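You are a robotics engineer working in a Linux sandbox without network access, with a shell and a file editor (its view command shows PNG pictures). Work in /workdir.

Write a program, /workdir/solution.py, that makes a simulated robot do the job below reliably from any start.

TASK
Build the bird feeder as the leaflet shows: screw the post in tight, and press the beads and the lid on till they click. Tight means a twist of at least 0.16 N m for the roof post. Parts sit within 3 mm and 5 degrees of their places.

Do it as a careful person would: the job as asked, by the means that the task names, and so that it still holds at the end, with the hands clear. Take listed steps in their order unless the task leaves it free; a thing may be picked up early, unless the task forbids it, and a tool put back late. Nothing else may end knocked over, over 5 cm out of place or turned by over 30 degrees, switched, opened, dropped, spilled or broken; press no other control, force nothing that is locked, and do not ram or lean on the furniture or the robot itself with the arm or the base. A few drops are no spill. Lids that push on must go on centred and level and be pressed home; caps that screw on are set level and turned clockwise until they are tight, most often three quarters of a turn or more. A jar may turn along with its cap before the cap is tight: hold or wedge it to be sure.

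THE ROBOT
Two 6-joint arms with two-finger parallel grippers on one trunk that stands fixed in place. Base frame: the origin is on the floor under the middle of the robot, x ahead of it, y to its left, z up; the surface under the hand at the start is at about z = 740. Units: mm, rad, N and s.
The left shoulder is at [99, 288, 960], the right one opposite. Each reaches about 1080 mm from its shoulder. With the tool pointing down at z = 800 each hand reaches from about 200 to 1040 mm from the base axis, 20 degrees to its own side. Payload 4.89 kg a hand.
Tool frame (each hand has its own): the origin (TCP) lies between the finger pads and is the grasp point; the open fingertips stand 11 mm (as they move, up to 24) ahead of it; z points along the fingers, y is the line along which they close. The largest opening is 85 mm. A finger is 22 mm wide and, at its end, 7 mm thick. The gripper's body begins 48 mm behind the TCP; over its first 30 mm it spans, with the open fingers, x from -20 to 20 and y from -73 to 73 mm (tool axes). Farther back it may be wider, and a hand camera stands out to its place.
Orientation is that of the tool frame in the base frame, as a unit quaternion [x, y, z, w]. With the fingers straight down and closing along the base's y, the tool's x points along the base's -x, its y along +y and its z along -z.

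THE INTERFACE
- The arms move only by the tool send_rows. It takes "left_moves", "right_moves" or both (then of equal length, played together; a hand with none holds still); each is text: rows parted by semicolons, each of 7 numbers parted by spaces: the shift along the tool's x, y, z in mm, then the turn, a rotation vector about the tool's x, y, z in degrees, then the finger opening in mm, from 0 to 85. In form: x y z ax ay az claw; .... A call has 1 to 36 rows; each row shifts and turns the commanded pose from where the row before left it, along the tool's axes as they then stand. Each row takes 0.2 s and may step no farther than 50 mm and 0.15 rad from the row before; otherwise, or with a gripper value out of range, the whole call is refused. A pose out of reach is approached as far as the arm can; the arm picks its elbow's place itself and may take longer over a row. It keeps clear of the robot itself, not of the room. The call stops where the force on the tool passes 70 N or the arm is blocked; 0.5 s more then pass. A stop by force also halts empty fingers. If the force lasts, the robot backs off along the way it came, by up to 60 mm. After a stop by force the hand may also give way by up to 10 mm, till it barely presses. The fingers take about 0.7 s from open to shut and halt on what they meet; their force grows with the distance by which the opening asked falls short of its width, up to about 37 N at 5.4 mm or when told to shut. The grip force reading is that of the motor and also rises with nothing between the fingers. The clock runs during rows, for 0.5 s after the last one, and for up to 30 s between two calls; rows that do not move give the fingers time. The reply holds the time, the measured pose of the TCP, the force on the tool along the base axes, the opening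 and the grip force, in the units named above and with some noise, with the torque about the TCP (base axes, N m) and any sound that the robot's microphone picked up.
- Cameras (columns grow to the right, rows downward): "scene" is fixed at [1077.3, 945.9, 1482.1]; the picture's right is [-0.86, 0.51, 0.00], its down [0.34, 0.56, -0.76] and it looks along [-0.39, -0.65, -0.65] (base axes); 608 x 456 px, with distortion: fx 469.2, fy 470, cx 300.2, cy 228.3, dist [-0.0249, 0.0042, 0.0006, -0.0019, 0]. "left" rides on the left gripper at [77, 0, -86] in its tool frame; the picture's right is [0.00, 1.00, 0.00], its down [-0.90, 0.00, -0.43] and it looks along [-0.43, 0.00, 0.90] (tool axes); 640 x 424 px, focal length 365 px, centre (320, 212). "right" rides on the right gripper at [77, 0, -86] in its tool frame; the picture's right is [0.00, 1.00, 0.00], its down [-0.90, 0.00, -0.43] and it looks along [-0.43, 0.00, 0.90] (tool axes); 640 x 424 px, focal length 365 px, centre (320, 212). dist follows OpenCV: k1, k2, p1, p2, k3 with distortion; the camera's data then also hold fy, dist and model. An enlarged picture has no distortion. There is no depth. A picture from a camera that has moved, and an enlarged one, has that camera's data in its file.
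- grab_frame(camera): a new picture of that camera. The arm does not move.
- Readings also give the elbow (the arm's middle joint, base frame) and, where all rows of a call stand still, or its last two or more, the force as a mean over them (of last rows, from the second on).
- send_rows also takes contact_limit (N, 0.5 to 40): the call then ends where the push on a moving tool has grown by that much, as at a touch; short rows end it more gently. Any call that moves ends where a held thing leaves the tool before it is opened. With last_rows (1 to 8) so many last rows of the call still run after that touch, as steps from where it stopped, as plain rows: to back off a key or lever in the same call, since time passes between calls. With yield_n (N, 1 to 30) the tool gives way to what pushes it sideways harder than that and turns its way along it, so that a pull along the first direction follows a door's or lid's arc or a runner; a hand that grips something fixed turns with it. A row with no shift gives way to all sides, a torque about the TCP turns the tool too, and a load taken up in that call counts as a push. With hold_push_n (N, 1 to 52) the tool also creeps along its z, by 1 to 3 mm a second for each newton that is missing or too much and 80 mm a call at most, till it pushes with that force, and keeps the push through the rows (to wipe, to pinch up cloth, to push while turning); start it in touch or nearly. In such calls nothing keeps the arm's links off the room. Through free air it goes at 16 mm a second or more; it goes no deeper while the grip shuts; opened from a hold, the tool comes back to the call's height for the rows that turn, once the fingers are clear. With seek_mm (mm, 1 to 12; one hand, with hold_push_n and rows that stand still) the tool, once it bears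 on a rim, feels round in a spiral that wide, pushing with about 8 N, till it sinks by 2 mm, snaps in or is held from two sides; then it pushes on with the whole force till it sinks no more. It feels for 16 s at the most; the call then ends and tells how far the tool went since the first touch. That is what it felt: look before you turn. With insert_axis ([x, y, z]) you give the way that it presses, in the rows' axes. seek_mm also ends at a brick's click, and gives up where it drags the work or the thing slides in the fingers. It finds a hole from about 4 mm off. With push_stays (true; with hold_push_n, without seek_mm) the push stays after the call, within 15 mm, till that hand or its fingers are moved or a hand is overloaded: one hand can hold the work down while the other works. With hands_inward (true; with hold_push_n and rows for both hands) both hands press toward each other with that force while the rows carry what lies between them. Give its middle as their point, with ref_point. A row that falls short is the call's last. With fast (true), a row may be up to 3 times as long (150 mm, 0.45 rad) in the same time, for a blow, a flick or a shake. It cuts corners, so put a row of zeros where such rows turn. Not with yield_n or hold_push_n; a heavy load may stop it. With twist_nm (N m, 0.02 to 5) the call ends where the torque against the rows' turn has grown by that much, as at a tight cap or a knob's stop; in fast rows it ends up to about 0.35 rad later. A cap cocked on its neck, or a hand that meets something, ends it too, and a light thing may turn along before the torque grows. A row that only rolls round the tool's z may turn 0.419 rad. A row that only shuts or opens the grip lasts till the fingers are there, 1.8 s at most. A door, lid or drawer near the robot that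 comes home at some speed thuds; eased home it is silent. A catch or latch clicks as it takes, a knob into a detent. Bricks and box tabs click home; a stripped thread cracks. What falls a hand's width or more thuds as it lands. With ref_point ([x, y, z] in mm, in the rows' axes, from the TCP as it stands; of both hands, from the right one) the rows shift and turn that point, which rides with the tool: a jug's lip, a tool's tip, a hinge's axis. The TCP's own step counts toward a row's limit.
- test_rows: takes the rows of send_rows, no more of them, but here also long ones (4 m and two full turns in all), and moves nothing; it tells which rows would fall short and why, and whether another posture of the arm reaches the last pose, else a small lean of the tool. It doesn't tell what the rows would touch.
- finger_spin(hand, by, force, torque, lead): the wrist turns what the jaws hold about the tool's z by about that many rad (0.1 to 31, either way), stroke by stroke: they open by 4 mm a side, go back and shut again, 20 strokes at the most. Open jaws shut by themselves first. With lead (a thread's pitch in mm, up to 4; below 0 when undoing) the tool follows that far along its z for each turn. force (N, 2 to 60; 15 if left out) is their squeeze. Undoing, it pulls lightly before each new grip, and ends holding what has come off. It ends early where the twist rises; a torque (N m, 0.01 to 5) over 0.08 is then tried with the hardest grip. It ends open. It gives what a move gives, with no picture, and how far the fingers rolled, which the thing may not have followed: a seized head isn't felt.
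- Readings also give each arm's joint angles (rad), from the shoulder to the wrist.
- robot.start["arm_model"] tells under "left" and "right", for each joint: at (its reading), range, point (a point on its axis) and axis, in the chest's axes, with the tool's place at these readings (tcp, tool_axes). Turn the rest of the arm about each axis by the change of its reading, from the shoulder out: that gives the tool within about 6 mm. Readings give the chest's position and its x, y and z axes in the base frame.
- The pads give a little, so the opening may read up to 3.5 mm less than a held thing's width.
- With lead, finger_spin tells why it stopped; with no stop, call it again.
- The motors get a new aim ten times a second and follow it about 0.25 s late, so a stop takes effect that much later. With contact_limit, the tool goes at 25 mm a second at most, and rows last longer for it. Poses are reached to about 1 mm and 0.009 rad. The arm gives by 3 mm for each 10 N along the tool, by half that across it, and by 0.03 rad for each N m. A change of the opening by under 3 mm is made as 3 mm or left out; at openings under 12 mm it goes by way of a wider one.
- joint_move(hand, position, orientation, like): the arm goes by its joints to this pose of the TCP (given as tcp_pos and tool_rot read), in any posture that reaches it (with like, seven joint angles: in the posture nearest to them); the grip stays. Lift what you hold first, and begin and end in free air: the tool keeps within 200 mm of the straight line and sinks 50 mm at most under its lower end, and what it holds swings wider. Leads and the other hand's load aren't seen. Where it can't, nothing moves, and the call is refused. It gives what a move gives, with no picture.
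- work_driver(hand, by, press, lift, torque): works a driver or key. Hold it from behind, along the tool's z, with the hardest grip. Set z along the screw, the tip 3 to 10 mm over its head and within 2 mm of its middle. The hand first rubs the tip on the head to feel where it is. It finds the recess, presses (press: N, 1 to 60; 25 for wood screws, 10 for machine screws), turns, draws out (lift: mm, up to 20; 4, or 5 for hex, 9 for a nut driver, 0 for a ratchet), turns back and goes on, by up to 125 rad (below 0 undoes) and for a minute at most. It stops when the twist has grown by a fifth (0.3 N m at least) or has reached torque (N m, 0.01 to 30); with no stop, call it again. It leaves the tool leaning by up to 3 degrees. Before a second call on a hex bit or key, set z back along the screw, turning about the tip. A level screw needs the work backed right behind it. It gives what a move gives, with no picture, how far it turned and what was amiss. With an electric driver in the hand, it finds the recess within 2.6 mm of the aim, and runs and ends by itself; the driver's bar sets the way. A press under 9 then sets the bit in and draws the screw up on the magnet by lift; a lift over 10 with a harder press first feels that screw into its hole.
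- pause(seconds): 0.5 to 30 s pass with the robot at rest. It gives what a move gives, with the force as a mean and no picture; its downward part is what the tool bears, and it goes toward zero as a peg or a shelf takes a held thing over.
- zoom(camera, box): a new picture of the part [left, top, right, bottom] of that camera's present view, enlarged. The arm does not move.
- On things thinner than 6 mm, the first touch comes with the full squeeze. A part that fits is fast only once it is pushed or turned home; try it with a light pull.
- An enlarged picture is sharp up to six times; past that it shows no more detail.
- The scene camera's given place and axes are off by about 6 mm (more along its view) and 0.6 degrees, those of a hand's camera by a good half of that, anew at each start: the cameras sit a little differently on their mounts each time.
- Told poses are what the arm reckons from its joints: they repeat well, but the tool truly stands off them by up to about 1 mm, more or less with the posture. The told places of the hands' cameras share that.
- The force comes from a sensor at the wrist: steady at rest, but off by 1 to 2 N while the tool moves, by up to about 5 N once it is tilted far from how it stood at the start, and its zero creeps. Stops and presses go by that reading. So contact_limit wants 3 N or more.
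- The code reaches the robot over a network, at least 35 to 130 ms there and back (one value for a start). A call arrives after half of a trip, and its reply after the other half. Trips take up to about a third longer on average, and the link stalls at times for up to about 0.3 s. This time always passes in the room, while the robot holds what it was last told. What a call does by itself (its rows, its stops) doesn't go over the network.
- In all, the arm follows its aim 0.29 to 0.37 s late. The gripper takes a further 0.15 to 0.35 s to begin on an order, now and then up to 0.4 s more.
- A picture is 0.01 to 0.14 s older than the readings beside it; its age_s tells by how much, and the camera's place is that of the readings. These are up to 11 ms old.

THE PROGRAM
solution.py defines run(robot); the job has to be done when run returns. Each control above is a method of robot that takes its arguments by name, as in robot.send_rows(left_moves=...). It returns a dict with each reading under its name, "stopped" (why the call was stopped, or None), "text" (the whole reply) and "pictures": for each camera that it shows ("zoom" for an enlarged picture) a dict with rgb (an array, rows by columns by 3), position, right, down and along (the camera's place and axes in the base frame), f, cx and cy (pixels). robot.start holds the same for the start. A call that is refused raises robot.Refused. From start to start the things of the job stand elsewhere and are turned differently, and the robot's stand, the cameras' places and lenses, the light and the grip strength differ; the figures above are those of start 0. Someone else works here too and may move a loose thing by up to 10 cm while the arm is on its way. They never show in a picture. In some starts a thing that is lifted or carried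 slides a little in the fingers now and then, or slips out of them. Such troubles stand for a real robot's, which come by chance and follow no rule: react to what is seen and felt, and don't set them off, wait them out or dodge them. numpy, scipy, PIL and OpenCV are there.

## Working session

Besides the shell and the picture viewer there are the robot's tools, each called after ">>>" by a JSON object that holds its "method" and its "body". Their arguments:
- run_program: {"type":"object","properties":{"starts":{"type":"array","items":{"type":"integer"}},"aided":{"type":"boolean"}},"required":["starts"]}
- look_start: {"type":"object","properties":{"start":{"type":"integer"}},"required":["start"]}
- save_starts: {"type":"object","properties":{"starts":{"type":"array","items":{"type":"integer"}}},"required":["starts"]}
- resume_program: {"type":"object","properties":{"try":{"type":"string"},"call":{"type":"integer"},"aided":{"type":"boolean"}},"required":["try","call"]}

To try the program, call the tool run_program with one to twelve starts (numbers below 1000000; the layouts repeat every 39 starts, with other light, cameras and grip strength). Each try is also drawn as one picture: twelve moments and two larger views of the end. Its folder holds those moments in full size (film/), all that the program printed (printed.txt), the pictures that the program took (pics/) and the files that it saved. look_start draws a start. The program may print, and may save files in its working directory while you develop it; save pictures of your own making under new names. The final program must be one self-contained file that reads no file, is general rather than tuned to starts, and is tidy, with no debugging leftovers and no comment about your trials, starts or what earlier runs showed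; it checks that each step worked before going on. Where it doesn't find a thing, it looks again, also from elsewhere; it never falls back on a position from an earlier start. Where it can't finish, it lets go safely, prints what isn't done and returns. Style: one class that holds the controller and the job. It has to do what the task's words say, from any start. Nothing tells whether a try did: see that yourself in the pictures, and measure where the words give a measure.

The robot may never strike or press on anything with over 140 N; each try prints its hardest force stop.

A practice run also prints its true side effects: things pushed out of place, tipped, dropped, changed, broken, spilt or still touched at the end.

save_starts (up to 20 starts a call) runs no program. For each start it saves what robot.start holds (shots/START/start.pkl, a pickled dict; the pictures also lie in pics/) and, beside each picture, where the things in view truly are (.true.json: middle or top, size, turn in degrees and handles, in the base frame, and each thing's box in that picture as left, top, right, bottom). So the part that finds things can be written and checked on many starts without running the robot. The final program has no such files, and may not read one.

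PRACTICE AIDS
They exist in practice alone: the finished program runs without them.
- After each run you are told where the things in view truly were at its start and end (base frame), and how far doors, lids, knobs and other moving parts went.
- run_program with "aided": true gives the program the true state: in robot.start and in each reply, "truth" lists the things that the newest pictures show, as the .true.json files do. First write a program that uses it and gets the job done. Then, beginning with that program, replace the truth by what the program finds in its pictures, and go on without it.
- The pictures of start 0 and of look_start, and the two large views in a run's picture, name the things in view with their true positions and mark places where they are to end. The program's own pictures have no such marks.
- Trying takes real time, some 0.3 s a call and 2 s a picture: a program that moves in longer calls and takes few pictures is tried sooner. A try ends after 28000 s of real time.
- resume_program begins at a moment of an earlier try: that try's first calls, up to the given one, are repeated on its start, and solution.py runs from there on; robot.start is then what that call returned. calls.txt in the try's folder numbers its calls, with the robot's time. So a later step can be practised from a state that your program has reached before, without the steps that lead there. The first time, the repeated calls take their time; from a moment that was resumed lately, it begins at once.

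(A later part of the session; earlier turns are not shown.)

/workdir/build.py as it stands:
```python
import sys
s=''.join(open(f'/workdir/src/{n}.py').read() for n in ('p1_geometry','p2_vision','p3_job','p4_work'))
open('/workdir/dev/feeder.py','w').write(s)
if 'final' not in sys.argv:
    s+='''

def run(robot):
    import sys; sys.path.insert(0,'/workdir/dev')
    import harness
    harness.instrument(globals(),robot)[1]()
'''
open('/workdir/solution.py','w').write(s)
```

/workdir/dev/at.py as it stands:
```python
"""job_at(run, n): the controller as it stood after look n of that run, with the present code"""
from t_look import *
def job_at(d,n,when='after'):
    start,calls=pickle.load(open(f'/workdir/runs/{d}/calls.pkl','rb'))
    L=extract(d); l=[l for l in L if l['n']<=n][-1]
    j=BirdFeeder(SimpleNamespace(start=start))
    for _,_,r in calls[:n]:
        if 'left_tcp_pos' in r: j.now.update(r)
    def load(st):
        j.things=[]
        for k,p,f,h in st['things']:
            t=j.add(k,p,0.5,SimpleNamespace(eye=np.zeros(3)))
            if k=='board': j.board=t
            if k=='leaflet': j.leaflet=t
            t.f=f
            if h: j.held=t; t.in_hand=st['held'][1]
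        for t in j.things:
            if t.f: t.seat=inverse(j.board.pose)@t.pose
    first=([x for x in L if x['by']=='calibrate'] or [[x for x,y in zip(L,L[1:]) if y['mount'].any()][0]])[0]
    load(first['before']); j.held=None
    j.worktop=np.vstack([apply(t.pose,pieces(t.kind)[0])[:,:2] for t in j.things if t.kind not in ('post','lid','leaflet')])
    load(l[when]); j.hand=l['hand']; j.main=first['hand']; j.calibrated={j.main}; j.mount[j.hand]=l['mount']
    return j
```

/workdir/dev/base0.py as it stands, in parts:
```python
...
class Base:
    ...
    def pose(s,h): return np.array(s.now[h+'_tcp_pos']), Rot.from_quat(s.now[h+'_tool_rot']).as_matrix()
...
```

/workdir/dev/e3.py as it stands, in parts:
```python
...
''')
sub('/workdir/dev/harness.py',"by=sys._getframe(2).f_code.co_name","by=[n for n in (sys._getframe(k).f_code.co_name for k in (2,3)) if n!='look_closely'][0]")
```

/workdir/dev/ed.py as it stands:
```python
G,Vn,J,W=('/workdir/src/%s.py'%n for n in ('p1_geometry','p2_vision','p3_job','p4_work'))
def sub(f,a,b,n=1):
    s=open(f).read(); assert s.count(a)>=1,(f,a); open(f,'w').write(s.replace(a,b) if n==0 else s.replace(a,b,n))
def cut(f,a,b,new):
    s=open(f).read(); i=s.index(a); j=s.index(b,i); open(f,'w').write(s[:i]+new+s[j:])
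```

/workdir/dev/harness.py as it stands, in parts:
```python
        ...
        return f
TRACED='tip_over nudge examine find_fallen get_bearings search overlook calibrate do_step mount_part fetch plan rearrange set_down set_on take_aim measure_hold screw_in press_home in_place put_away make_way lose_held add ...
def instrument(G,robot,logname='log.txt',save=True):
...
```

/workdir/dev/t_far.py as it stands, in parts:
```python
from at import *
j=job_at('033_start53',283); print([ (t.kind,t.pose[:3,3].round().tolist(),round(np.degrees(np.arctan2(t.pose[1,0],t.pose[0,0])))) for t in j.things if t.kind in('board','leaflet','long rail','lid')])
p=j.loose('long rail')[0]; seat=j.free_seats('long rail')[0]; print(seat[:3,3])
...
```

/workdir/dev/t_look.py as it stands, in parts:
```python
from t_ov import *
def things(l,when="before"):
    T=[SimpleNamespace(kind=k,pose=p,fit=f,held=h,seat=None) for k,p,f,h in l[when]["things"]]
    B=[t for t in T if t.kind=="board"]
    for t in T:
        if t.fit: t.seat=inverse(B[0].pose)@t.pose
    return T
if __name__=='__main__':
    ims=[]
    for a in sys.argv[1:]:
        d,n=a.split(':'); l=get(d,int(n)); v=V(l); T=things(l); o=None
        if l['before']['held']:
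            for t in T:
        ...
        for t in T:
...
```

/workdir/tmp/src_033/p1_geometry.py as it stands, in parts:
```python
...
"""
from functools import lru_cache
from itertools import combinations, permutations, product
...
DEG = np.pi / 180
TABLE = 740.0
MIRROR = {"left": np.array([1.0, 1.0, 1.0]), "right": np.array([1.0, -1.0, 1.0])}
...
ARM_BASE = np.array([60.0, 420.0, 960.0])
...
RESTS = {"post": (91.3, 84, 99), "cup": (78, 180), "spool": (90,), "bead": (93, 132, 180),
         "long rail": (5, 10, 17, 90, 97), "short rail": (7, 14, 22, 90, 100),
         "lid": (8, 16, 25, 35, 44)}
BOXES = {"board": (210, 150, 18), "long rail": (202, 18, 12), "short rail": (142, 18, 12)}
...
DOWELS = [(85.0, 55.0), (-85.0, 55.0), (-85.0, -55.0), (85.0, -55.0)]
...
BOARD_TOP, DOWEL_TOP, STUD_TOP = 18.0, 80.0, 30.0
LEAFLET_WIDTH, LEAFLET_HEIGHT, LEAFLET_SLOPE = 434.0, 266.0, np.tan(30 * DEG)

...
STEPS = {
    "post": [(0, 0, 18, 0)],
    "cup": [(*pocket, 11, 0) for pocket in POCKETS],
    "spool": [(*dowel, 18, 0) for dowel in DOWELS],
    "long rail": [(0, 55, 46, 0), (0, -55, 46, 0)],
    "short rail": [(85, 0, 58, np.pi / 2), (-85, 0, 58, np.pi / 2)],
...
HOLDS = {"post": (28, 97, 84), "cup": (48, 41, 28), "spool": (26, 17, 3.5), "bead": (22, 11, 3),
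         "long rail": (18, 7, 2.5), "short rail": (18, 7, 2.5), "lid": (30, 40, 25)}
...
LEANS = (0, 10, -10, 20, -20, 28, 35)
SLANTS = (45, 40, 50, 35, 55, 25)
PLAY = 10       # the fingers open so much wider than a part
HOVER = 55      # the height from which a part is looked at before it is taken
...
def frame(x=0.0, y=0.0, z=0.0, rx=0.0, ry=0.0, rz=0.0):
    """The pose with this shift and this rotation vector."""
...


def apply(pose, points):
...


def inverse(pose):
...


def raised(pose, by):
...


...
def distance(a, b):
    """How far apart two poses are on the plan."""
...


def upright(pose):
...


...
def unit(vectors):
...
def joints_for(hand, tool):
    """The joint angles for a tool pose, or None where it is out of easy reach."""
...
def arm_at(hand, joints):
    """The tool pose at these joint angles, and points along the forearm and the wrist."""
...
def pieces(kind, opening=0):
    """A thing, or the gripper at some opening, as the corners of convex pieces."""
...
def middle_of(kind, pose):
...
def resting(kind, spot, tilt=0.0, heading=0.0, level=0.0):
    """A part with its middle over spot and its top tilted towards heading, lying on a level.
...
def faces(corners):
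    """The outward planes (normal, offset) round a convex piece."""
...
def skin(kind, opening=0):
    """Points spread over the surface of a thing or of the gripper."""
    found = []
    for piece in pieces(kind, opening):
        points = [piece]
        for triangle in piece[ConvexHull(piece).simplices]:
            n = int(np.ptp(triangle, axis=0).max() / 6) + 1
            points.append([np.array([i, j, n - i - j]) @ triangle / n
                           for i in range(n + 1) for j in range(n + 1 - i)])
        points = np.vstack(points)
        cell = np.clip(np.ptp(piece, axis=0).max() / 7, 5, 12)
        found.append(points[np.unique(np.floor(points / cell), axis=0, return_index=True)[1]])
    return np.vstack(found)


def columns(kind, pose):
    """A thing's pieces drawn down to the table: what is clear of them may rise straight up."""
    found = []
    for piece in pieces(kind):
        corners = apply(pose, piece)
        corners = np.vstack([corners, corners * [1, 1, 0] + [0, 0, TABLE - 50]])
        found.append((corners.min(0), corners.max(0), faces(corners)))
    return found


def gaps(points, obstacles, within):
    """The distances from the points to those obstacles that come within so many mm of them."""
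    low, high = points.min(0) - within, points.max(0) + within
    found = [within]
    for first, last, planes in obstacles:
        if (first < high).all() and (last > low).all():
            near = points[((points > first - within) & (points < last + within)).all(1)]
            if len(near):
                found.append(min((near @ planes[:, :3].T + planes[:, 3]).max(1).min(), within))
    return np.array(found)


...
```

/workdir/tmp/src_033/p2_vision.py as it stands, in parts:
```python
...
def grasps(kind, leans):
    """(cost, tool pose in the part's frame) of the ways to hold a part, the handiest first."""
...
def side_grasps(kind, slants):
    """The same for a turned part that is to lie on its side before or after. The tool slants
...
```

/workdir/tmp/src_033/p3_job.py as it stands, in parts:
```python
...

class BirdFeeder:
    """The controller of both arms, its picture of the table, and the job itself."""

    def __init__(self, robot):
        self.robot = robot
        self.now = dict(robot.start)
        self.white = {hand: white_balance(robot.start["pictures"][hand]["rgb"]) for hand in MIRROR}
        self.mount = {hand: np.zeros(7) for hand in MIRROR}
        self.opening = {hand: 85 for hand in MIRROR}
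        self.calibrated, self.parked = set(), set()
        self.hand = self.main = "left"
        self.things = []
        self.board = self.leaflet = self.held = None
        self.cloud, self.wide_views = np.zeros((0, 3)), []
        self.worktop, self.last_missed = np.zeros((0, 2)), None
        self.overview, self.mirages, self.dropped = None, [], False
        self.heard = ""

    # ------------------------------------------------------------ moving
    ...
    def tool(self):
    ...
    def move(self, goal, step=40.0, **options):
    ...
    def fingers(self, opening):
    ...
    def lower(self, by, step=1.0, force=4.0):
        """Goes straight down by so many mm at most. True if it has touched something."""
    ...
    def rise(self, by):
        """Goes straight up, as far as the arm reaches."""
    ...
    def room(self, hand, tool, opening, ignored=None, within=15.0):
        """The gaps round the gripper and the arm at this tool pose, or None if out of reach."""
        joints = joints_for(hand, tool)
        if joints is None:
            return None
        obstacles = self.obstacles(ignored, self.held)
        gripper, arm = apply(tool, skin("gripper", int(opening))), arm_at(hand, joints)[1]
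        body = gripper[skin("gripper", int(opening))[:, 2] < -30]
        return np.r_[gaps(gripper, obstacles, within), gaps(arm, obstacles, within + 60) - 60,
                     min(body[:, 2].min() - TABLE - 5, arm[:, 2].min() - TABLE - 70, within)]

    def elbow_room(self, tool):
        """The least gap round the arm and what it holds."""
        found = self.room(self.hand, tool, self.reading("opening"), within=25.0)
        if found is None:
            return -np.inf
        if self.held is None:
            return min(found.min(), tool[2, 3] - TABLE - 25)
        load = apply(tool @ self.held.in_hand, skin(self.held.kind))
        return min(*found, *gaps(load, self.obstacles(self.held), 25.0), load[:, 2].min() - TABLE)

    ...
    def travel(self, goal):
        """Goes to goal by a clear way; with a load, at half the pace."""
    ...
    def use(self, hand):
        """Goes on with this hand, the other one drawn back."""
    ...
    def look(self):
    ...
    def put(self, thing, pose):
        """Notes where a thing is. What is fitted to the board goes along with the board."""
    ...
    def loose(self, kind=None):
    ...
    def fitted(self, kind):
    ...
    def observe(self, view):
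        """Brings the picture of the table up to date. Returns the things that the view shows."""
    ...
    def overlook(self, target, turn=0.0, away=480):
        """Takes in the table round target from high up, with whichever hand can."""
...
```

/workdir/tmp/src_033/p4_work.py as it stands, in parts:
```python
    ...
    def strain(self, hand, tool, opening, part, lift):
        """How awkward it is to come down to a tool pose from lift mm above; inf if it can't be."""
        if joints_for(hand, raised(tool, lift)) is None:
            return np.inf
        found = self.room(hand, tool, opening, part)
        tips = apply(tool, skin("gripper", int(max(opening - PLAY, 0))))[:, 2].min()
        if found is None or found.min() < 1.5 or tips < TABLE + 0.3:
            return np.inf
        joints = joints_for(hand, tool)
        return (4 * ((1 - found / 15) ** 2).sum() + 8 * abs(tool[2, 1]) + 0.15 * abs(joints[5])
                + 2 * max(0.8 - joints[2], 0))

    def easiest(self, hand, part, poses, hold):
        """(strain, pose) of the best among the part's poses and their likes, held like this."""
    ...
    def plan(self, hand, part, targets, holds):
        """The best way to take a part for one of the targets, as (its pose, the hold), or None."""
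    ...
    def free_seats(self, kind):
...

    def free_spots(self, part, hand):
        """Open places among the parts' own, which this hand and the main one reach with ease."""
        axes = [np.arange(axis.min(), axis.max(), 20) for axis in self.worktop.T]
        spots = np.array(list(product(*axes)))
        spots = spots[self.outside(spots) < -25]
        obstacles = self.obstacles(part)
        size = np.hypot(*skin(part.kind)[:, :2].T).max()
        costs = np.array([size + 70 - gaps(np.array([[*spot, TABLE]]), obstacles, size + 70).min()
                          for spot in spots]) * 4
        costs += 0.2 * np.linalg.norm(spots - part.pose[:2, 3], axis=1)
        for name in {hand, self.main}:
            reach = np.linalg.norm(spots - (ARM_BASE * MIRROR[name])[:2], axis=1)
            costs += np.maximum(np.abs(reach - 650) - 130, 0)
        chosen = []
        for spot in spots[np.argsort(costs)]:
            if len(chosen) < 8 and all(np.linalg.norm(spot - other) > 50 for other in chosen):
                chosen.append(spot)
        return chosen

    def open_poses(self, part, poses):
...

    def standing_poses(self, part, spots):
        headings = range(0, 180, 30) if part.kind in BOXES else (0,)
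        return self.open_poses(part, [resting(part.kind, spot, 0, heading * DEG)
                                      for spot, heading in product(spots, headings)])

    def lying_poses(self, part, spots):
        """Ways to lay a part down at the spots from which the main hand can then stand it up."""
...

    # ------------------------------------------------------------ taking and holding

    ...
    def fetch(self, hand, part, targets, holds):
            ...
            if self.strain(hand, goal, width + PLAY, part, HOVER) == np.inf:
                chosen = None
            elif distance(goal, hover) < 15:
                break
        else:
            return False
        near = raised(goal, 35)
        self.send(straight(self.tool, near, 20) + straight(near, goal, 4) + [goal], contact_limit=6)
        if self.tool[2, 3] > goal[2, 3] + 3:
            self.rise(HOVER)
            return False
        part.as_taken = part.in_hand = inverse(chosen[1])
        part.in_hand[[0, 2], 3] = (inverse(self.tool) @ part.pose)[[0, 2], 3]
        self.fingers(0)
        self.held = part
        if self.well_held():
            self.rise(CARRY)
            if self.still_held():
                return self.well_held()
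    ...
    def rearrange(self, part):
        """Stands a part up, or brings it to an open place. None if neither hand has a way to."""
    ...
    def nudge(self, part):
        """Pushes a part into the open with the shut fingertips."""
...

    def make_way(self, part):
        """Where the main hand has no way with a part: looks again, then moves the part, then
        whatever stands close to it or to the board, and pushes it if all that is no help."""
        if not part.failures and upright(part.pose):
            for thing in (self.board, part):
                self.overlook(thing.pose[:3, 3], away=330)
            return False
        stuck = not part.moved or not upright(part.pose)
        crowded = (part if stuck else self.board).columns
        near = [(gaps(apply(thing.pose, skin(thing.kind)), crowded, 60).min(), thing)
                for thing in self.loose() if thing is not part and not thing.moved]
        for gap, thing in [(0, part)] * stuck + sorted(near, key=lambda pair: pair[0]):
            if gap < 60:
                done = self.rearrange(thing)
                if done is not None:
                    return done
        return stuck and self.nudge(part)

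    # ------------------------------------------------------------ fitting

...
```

```bash
cd /workdir/dev; cat mkresume2.py; cat > e7.py <<'EOF'
from ed import *
sub(G,'''def columns(kind, pose):''','''def obstacle(corners):
    return corners.min(0), corners.max(0), faces(corners)


@lru_cache(None)
def gripper_as_obstacles(opening):
    return [obstacle(piece) for piece in pieces("gripper", opening)]


def columns(kind, pose):''')
cut(G,'''    found = []
    for piece in pieces(kind):
        corners = apply(pose, piece)''','''def gaps(''','''    placed = [apply(pose, piece) for piece in pieces(kind)]
    return [obstacle(np.vstack([top, top * [1, 1, 0] + [0, 0, TABLE - 50]])) for top in placed]


''')
sub(G,'''LEAFLET_WIDTH, LEAFLET_HEIGHT''','''DOWEL_AXES = np.array([(*dowel, z) for dowel in DOWELS for z in range(28, 78, 7)])
LEAFLET_WIDTH, LEAFLET_HEIGHT''')
cut(J,'''        obstacles = self.obstacles(ignored, self.held)
''','''    def elbow_room(''','''        obstacles, points = self.obstacles(ignored, self.held), skin("gripper", int(opening))
        gripper, arm = apply(tool, points), arm_at(hand, joints)[1]
        body = gripper[points[:, 2] < -30]
        found = [*gaps(gripper, obstacles, within), *gaps(arm, obstacles, within + 60) - 60,
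                 min(body[:, 2].min() - TABLE - 5, arm[:, 2].min() - TABLE - 70, within)]
        if self.board is not None:      # a dowel is thin enough to pass between the points
            dowels = apply(inverse(tool) @ self.board.pose, DOWEL_AXES)
            found.append(gaps(dowels, gripper_as_obstacles(int(opening)), within + 3).min() - 3)
        return np.array(found)

''')
sub(J,'''self.overview, self.mirages, self.dropped = None, [], False
''','''self.overview, self.mirages, self.dropped = None, [], False
        self.bumps = []
''')
sub(W,'''        if joints_for(hand, raised(tool, lift)) is None:
            return np.inf
''','''        if (joints_for(hand, raised(tool, lift)) is None
                or any((np.abs(tool - bump) < [0.15, 0.15, 0.15, 8]).all() for bump in self.bumps)):
            return np.inf
''')
sub(W,'''        if self.tool[2, 3] > goal[2, 3] + 3:
''','''        if self.tool[2, 3] > goal[2, 3] + 3:
            self.bumps.append(goal)
''')
sub(W,'''    def free_spots(''','''    def can_seat(self, part):
        """Whether the main hand could bring a part like this to one of its seats."""
        seats = self.free_seats(part.kind)
        return any(self.easiest(self.main, part, seats, hold)[0] < np.inf
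                   for _, hold in grasps(part.kind, LEANS))

    def free_spots(''')
cut(W,'''    def make_way(self, part):''','''    # ------------------------------------------------------------ fitting''','''    def helpful_pull(self, part):
        """A short, clear shift of the board that brings a part's seat into reach, or None."""
        here = self.board.pose
        toward = unit((ARM_BASE * MIRROR[self.main] - here[:3, 3]) * [1, 1, 0])
        obstacles = self.obstacles(self.board, *(part for kind in STEPS for part in self.fitted(kind)))
        for length, turn in product((30, 45, 80, 120), (0, 30, -30, 60, -60)):
            way = apply(frame(rz=turn * DEG), toward)
            if all(gaps(apply(frame(*way * by) @ here, skin("board")), obstacles, 5).min() >= 5
                   for by in range(15, length + 5, 15)):
                self.put(self.board, frame(*way * (length - 15)) @ here)
                helps = self.can_seat(part)
                self.put(self.board, here)
                if helps:
                    return frame(*way * length)
        return None

    def pull_board(self, post, shift):
        """Slides the board over the table by its post."""
        chosen = self.plan(self.main, post, [shift @ post.pose], grasps("post", LEANS))
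        if chosen is None:
            return False
        self.use(self.main)
        on_board, opening = inverse(self.board.pose) @ chosen[0] @ chosen[1], HOLDS["post"][0] + PLAY
        self.opening[self.hand] = opening
        if not self.travel(raised(self.board.pose @ on_board, HOVER)):
            return False
        self.observe(self.look())
        there = distance(self.tool, self.board.pose @ on_board) < 3 and not self.lower(HOVER, 4, 6)
        if there:
            self.fingers(0)
            start = self.tool
            self.move(shift @ start, 4, contact_limit=15)
            self.put(self.board, frame(*(self.tool - start)[:2, 3]) @ self.board.pose)
            self.fingers(opening)
        self.rise(HOVER)
        self.observe(self.look())
        return there

    def make_way(self, part):
        """Where the main hand has no way with a part: looks again, then moves the part or the
        board, then whatever stands close to that, and pushes the part if all that is no help."""
        if not part.failures and upright(part.pose):
            for thing in (self.board, part):
                self.overlook(thing.pose[:3, 3], away=330)
            return False
        stuck = self.can_seat(part)
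        shift = None if stuck or not self.fitted("post") else self.helpful_pull(part)
        if shift is not None:
            return self.pull_board(*self.fitted("post"), shift)
        crowded = (part if stuck else self.board).columns
        near = [(gaps(apply(thing.pose, skin(thing.kind)), crowded, 60).min(), thing)
                for thing in self.loose() if thing is not part and not thing.moved]
        for gap, thing in [(0, part)] * stuck + sorted(near, key=lambda pair: pair[0]):
            if gap < 60:
                done = self.rearrange(thing)
                if done is not None:
                    return done
        return stuck and self.nudge(part)

''')
sub('/workdir/dev/harness.py',"TRACED='tip_over","TRACED='pull_board helpful_pull can_seat tip_over")
EOF
python3 e7.py; cd ..; python3 build.py; cd dev; cat > t_pull.py <<'EOF'
from at import *
import time
j=job_at('033_start53',259); p=j.loose('long rail')[0]; t=time.time()
print(j.can_seat(p),time.time()-t); s=j.helpful_pull(p); print(s,time.time()-t)
print([(t.kind,t.pose[:2,3].round().tolist()) for t in j.loose()])
post=j.fitted('post')[0]; print(j.plan(j.main,post,[s@post.pose],grasps('post',LEANS)))
j=job_at('033_start14',26); p=j.loose('post')[0]
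for hand in MIRROR:
    spots=j.free_spots(p,hand); T=j.lying_poses(p,spots); print(hand,[(middle_of('post',x)[:2].round().tolist(),round(np.degrees(np.arctan2(x[1,2],x[0,2])))) for x in T])
    pl=j.plan(hand,p,T,side_grasps('post',(90,75,105,60)))
    if pl:
        s,q=j.easiest(hand,p,T,pl[1]); print(' ->',s,middle_of('post',q).round(),q[:3,2].round(2))
        old=p.pose; j.put(p,q); c=j.plan(j.main,p,j.standing_poses(p,j.free_spots(p,j.main)),side_grasps('post',SLANTS)); print(' then',c and j.room(j.main,c[0]@c[1],38,p)); j.put(p,old)
EOF
python3 t_pull.py
```

```text
"""mkresume2.py RUN n [when]: stores the job's state after call n for resume_program"""
from at import *
j=job_at(sys.argv[1],int(sys.argv[2]),sys.argv[3] if len(sys.argv)>3 else 'after')
j.parked={h for h in MIRROR if h!=j.hand}; j.dropped=True
pickle.dump({k:v for k,v in j.__dict__.items() if k!='robot'},open('/workdir/tmp/resume.pkl','wb'))
print([(t.kind,t.seat is not None) for t in j.things])
False 0.0053806304931640625
[[  1.           0.           0.         -42.37133978]
 [  0.           1.           0.         -15.15485285]
 [  0.           0.           1.           0.        ]
 [  0.           0.           0.           1.        ]] 0.20355916023254395
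[('lid', [919.0, 140.0]), ('bead', [690.0, -160.0]), ('short rail', [943.0, -397.0]), ('bead', [771.0, -422.0]), ('bead', [736.0, -337.0]), ('long rail', [662.0, -313.0]), ('short rail', [990.0, -473.0]), ('bead', [783.0, 294.0])]
(array([[ 9.89127728e-01, -1.47058960e-01,  0.00000000e+00,
         8.98338021e+02],
       [ 1.47058960e-01,  9.89127728e-01,  0.00000000e+00,
        -1.20153703e+02],
       [ 0.00000000e+00,  0.00000000e+00,  1.00000000e+00,
         7.58000000e+02],
       [ 0.00000000e+00,  0.00000000e+00,  0.00000000e+00,
         1.00000000e+00]]), array([[ -0.98480775,   0.        ,   0.17364818,  -2.14313048],
       [  0.        ,   1.        ,   0.        ,   0.        ],
       [ -0.17364818,   0.        ,  -0.98480775, 109.15429694],
       [  0.        ,   0.        ,   0.        ,   1.        ]]))
left [([744.0, 163.0], 150), ([784.0, 43.0], -120), ([764.0, 103.0], -90), ([784.0, 203.0], -120), ([744.0, 163.0], -60), ([664.0, -97.0], -120), ([744.0, 163.0], 180), ([664.0, -97.0], -150), ([664.0, -97.0], 180), ([664.0, -97.0], 30), ([764.0, 103.0], -60)]
 -> 0.28688211461143626 [764. 103. 755.] [ 0.5  -0.87 -0.02]
 then [15.         15.         10.02749226 15.         15.         15.        ]
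right [([784.0, 103.0], -90), ([744.0, 163.0], 150), ([784.0, 43.0], -120), ([784.0, 103.0], -60), ([744.0, 163.0], -60), ([664.0, -97.0], -120), ([744.0, 163.0], 180), ([664.0, -97.0], -150), ([664.0, -97.0], 180), ([664.0, -97.0], 30), ([784.0, -257.0], -90)]
 -> 0.9857818439448729 [784. 103. 755.] [ 0.5  -0.87 -0.02]
 then [15. 15. 15. 15. 15. 15.]
```

```bash
cd /workdir/dev; cat > e8.py <<'EOF'
from ed import *
cut(W,'''    def standing_poses(''','''    # ------------------------------------------------------------ taking and holding''','''    def handy(self, part, poses, targets, holds):
        """The best of the poses for the main hand to take the part from, for one of the targets."""
        holds = [hold for _, hold in holds
                 if self.easiest(self.main, part, targets, hold)[0] < np.inf][:4]
        strains = [min((self.easiest(self.main, part, [pose], hold)[0] for hold in holds),
                       default=np.inf) for pose in poses]
        return [poses[i] for i in np.argsort(strains)[:20] if strains[i] < np.inf]

    def standing_poses(self, part, spots):
        """Ways to stand a part at the spots; if there are any, those from which it can be fitted."""
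        kind, headings = part.kind, range(0, 180, 30) if part.kind in BOXES else (0,)
        poses = self.open_poses(part, [resting(kind, spot, 0, heading * DEG)
                                       for spot, heading in product(spots, headings)])
        return self.handy(part, poses, self.free_seats(kind), grasps(kind, LEANS)) or poses

    def lying_poses(self, part, spots):
        """Ways to lay a part down at the spots from which it can then be stood up."""
        kind = part.kind
        poses = self.open_poses(part, [resting(kind, spot, RESTS[kind][0], heading * DEG)
                                       for spot, heading in product(spots, range(0, 360, 30))])
        return self.handy(part, poses, self.standing_poses(part, spots), side_grasps(kind, SLANTS))

''')
cut(W,'''    def helpful_pull(self, part):''','''    # ------------------------------------------------------------ fitting''','''    def helpful_pull(self, part, lengths):
        """A clear shift of the board that brings a part's seat into reach, or None."""
        here = self.board.pose
        toward = unit((ARM_BASE * MIRROR[self.main] - here[:3, 3]) * [1, 1, 0])
        obstacles = self.obstacles(self.board, *(t for t in self.things if t.seat is not None))
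        for length, turn in product(lengths, (0, 30, -30, 60, -60)):
            way = apply(frame(rz=turn * DEG), toward)
            if all(gaps(apply(frame(*way * by) @ here, skin("board")), obstacles, 5).min() >= 5
                   for by in range(15, length + 5, 15)):
                self.put(self.board, frame(*way * (length - 15)) @ here)
                helps = self.can_seat(part)
                self.put(self.board, here)
                if helps:
                    return frame(*way * length)
        return None

    def pull_board(self, part, lengths):
        """Slides the board nearer by its post, for a part's sake. None if that is no help."""
        shift = self.helpful_pull(part, lengths) if self.fitted("post") else None
        if shift is None:
            return None
        post, opening = self.fitted("post")[0], HOLDS["post"][0] + PLAY
        chosen = self.plan(self.main, post, [shift @ post.pose], grasps("post", LEANS))
        if chosen is None:
            return None
        on_board = inverse(self.board.pose) @ chosen[0] @ chosen[1]
        self.use(self.main)
        self.opening[self.hand] = opening
        if not self.travel(raised(self.board.pose @ on_board, HOVER)):
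            return False
        self.observe(self.look())
        if distance(self.tool, self.board.pose @ on_board) < 3 and not self.lower(HOVER, 4, 6):
            self.fingers(0)
            start = self.tool
            self.move(shift @ start, 4, contact_limit=15)
            self.put(self.board, frame(*(self.tool - start)[:2, 3]) @ self.board.pose)
            self.fingers(opening)
        self.rise(HOVER)
        self.observe(self.look())
        return True

    def clear_round(self, centre):
        """Moves away a part that stands close to a thing. None if there is none to move."""
        near = [(gaps(apply(part.pose, skin(part.kind)), centre.columns, 60).min(), part)
                for part in self.loose() if part is not centre and not part.moved]
        return first_answer(partial(self.rearrange, part)
                            for gap, part in sorted(near, key=lambda pair: pair[0]) if gap < 60)

    def make_way(self, part):
        """Where the main hand has no way with a part: looks again, then makes room at the part
        or at its seat, whichever lacks it."""
        if not part.failures and upright(part.pose):
            for thing in (self.board, part):
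                self.overlook(thing.pose[:3, 3], away=330)
            return False
        if self.can_seat(part):
            return first_answer(partial(remedy, part)
                                for remedy in (self.rearrange, self.clear_round, self.nudge))
        return first_answer([partial(self.pull_board, part, (30, 45)),
                             partial(self.clear_round, self.board),
                             partial(self.pull_board, part, (80, 120))])

''')
sub(G,'from functools import lru_cache','from functools import lru_cache, partial')
sub(J,'''class BirdFeeder:''','''def first_answer(attempts):
    """Makes the attempts in turn till one gives something other than None."""
    return next((answer for answer in (attempt() for attempt in attempts) if answer is not None), None)


class BirdFeeder:''')
sub(J,'''    return next((answer for answer in (attempt() for attempt in attempts) if answer is not None), None)
''','''    answers = (attempt() for attempt in attempts)
    return next((answer for answer in answers if answer is not None), None)
''')
sub('/workdir/dev/harness.py',"TRACED='pull_board","TRACED='clear_round pull_board")
EOF
python3 e8.py; cd ..; python3 build.py;  awk 'length>100 {print FILENAME":"FNR": "length": "$0}' src/p*.py; cd dev; sed -i 's/helpful_pull(p)/helpful_pull(p,(30,45))/' t_pull.py; time python3 t_pull.py | tail -6; python3 mkresume2.py 033_start53 259; grep -n "^ *#25[5-9]\|^ *#26[0-9]" ../runs/033_start53/log.txt | cut -c1-120; sed -n 255,262p ../runs/033_start53/calls.txt | cut -c1-150
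```

```text
src/p4_work.py:84: 101:         """Ways to stand a part at the spots; if there are any, those from which it can be fitted."""
left [([744.0, 163.0], 150), ([784.0, 43.0], -120), ([764.0, 103.0], -90), ([784.0, 203.0], -120), ([744.0, 163.0], -60), ([664.0, -97.0], -120), ([744.0, 163.0], 180), ([664.0, -97.0], -150), ([664.0, -97.0], 180), ([664.0, -97.0], 30), ([764.0, 103.0], -60)]
 -> 0.28688211461143626 [764. 103. 755.] [ 0.5  -0.87 -0.02]
 then [15.         15.         10.02749226 15.         15.         15.        ]
right [([784.0, 103.0], -90), ([744.0, 163.0], 150), ([784.0, 43.0], -120), ([784.0, 103.0], -60), ([744.0, 163.0], -60), ([664.0, -97.0], -120), ([744.0, 163.0], 180), ([664.0, -97.0], -150), ([664.0, -97.0], 180), ([664.0, -97.0], 30), ([784.0, -257.0], -90)]
 -> 0.9857818439448729 [784. 103. 755.] [ 0.5  -0.87 -0.02]
 then [15. 15. 15. 15. 15. 15.]
[('lid', False), ('post', True), ('bead', False), ('cup', True), ('cup', True), ('spool', True), ('spool', True), ('short rail', False), ('bead', False), ('bead', False), ('spool', True), ('spool', True), ('long rail', False), ('board', False), ('short rail', False), ('leaflet', False), ('bead', False), ('long rail', True)]
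509:   #255 r t652 n4  p[849.8, -173.5, 853.0] F[-0.1, -0.1, -0.1] T0.0 o17.9 
510:   #256 r t657 n28 {'contact_limit': 4} p[850.2, -173.6, 815.8] F[-0.6, 0.0, 1.1] T-0.02 o17.9 stopped in row 23 (ri
512:  #257 r t658 n1  p[850.2, -173.6, 815.8] F[-0.4, -0.1, 0.0] T0.0 o27.6 
513:  #258 r t660 n4  p[849.9, -173.8, 870.6] F[-0.3, -0.3, -0.8] T-0.02 o27.6 
515:   #259 grab_frame
529:   #260 r t665 n18  p[826.6, -145.9, 952.9] F[0.3, -0.8, -0.5] T0.02 o85.1 
530:   #261 grab_frame
533:   #262 r t669 n13  p[586.5, -326.5, 952.4] F[-0.4, -0.5, -0.3] T0.04 o85.1 
534:   #263 grab_frame
542:  #264 r t672 n7  p[599.1, -325.0, 907.5] F[-0.1, -0.4, -0.1] T0.03 o85.1 
543:  #265 grab_frame
544:  #266 r t677 n21  p[694.4, -367.6, 907.8] F[-0.2, -0.4, 0.0] T-0.03 o85.1 
545:  #267 grab_frame
546:  #268 r t685 n36  p[672.7, -251.3, 908.7] F[-0.5, -0.4, -0.3] T0.0 o85.1 
547:  #269 grab_frame
255 651.7 s send_rows
256 656.9 s send_rows
257 658.2 s send_rows
258 659.6 s send_rows
259 659.7 s grab_frame
260 664.9 s send_rows
261 664.9 s grab_frame
262 669.3 s send_rows
real	0m5.051s
user	0m4.930s
sys	0m0.184s
```

```bash
cd /workdir/dev; python3 - <<'EOF'
from ed import *
sub(W,'"""Ways to stand a part at the spots; if there are any, those from which it can be fitted."""','"""Ways to stand a part at the spots, if possible such that it can be fitted from there."""')
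EOF
cd ..; python3 build.py
```

```text
(no output)
```

>>> {"method": "resume_program", "body": {"try": "033_start53", "call": 259}}

```text
start 53: the program ran to its end; ended at 1082 s after 176 calls; force stops 0; side effects: none; picture: runs/034_start53/film.png
truly, at the start (base frame, mm): feeder board middle [894.0, -122.0, 780.0], turned -82.0 degrees; seed cup middle [648.0, -12.0, 763.0], turned -177.0 degrees; seed cup middle [695.0, 81.0, 763.0], turned -58.0 degrees; thread spool middle [741.0, -206.0, 754.0], turned -47.0 degrees; thread spool middle [887.0, -462.0, 754.0], turned 120.0 degrees; thread spool middle [740.0, -137.0, 754.0], turned 98.0 degrees; thread spool middle [823.0, -447.0, 754.0], turned 89.0 degrees; long rail middle [661.0, -314.0, 746.0], turned 91.0 degrees; long rail middle [908.0, -338.0, 746.0], turned -7.0 degrees; short rail middle [942.0, -398.0, 746.0], turned -4.0 degrees; short rail middle [988.0, -475.0, 746.0], turned -27.0 degrees; roof post middle [742.0, 190.0, 754.0], turned 63.0 degrees; wooden bead middle [783.0, 294.0, 751.0], turned 73.0 degrees; wooden bead middle [734.0, -338.0, 751.0], turned 24.0 degrees; wooden bead middle [769.0, -422.0, 751.0], turned 31.0 degrees; wooden bead middle [688.0, -160.0, 751.0], turned 154.0 degrees
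truly, at the end (base frame, mm): feeder board middle [857.0, -136.0, 780.0], turned -83.0 degrees; seed cup middle [863.0, -181.0, 774.0], turned -141.0 degrees; seed cup middle [852.0, -90.0, 774.0], turned -142.0 degrees; thread spool middle [814.0, -227.0, 772.0], turned -10.0 degrees; thread spool middle [902.0, -45.0, 772.0], turned 172.0 degrees; thread spool middle [793.0, -57.0, 772.0], turned 60.0 degrees; thread spool middle [923.0, -213.0, 772.0], turned 106.0 degrees; long rail middle [912.0, -130.0, 792.0], turned 97.0 degrees; long rail middle [804.0, -143.0, 792.0], turned 97.0 degrees; short rail middle [868.0, -220.0, 804.0], turned 7.0 degrees; short rail middle [847.0, -52.0, 804.0], turned 7.0 degrees; roof post middle [857.0, -136.0, 826.0], turned 171.0 degrees; wooden bead middle [902.0, -45.0, 821.0], turned 35.0 degrees; wooden bead middle [793.0, -58.0, 821.0], turned 30.0 degrees; wooden bead middle [813.0, -227.0, 821.0], turned 146.0 degrees; pot lid middle [857.0, -136.0, 907.0], turned -114.0 degrees
The bird feeder is built.
```

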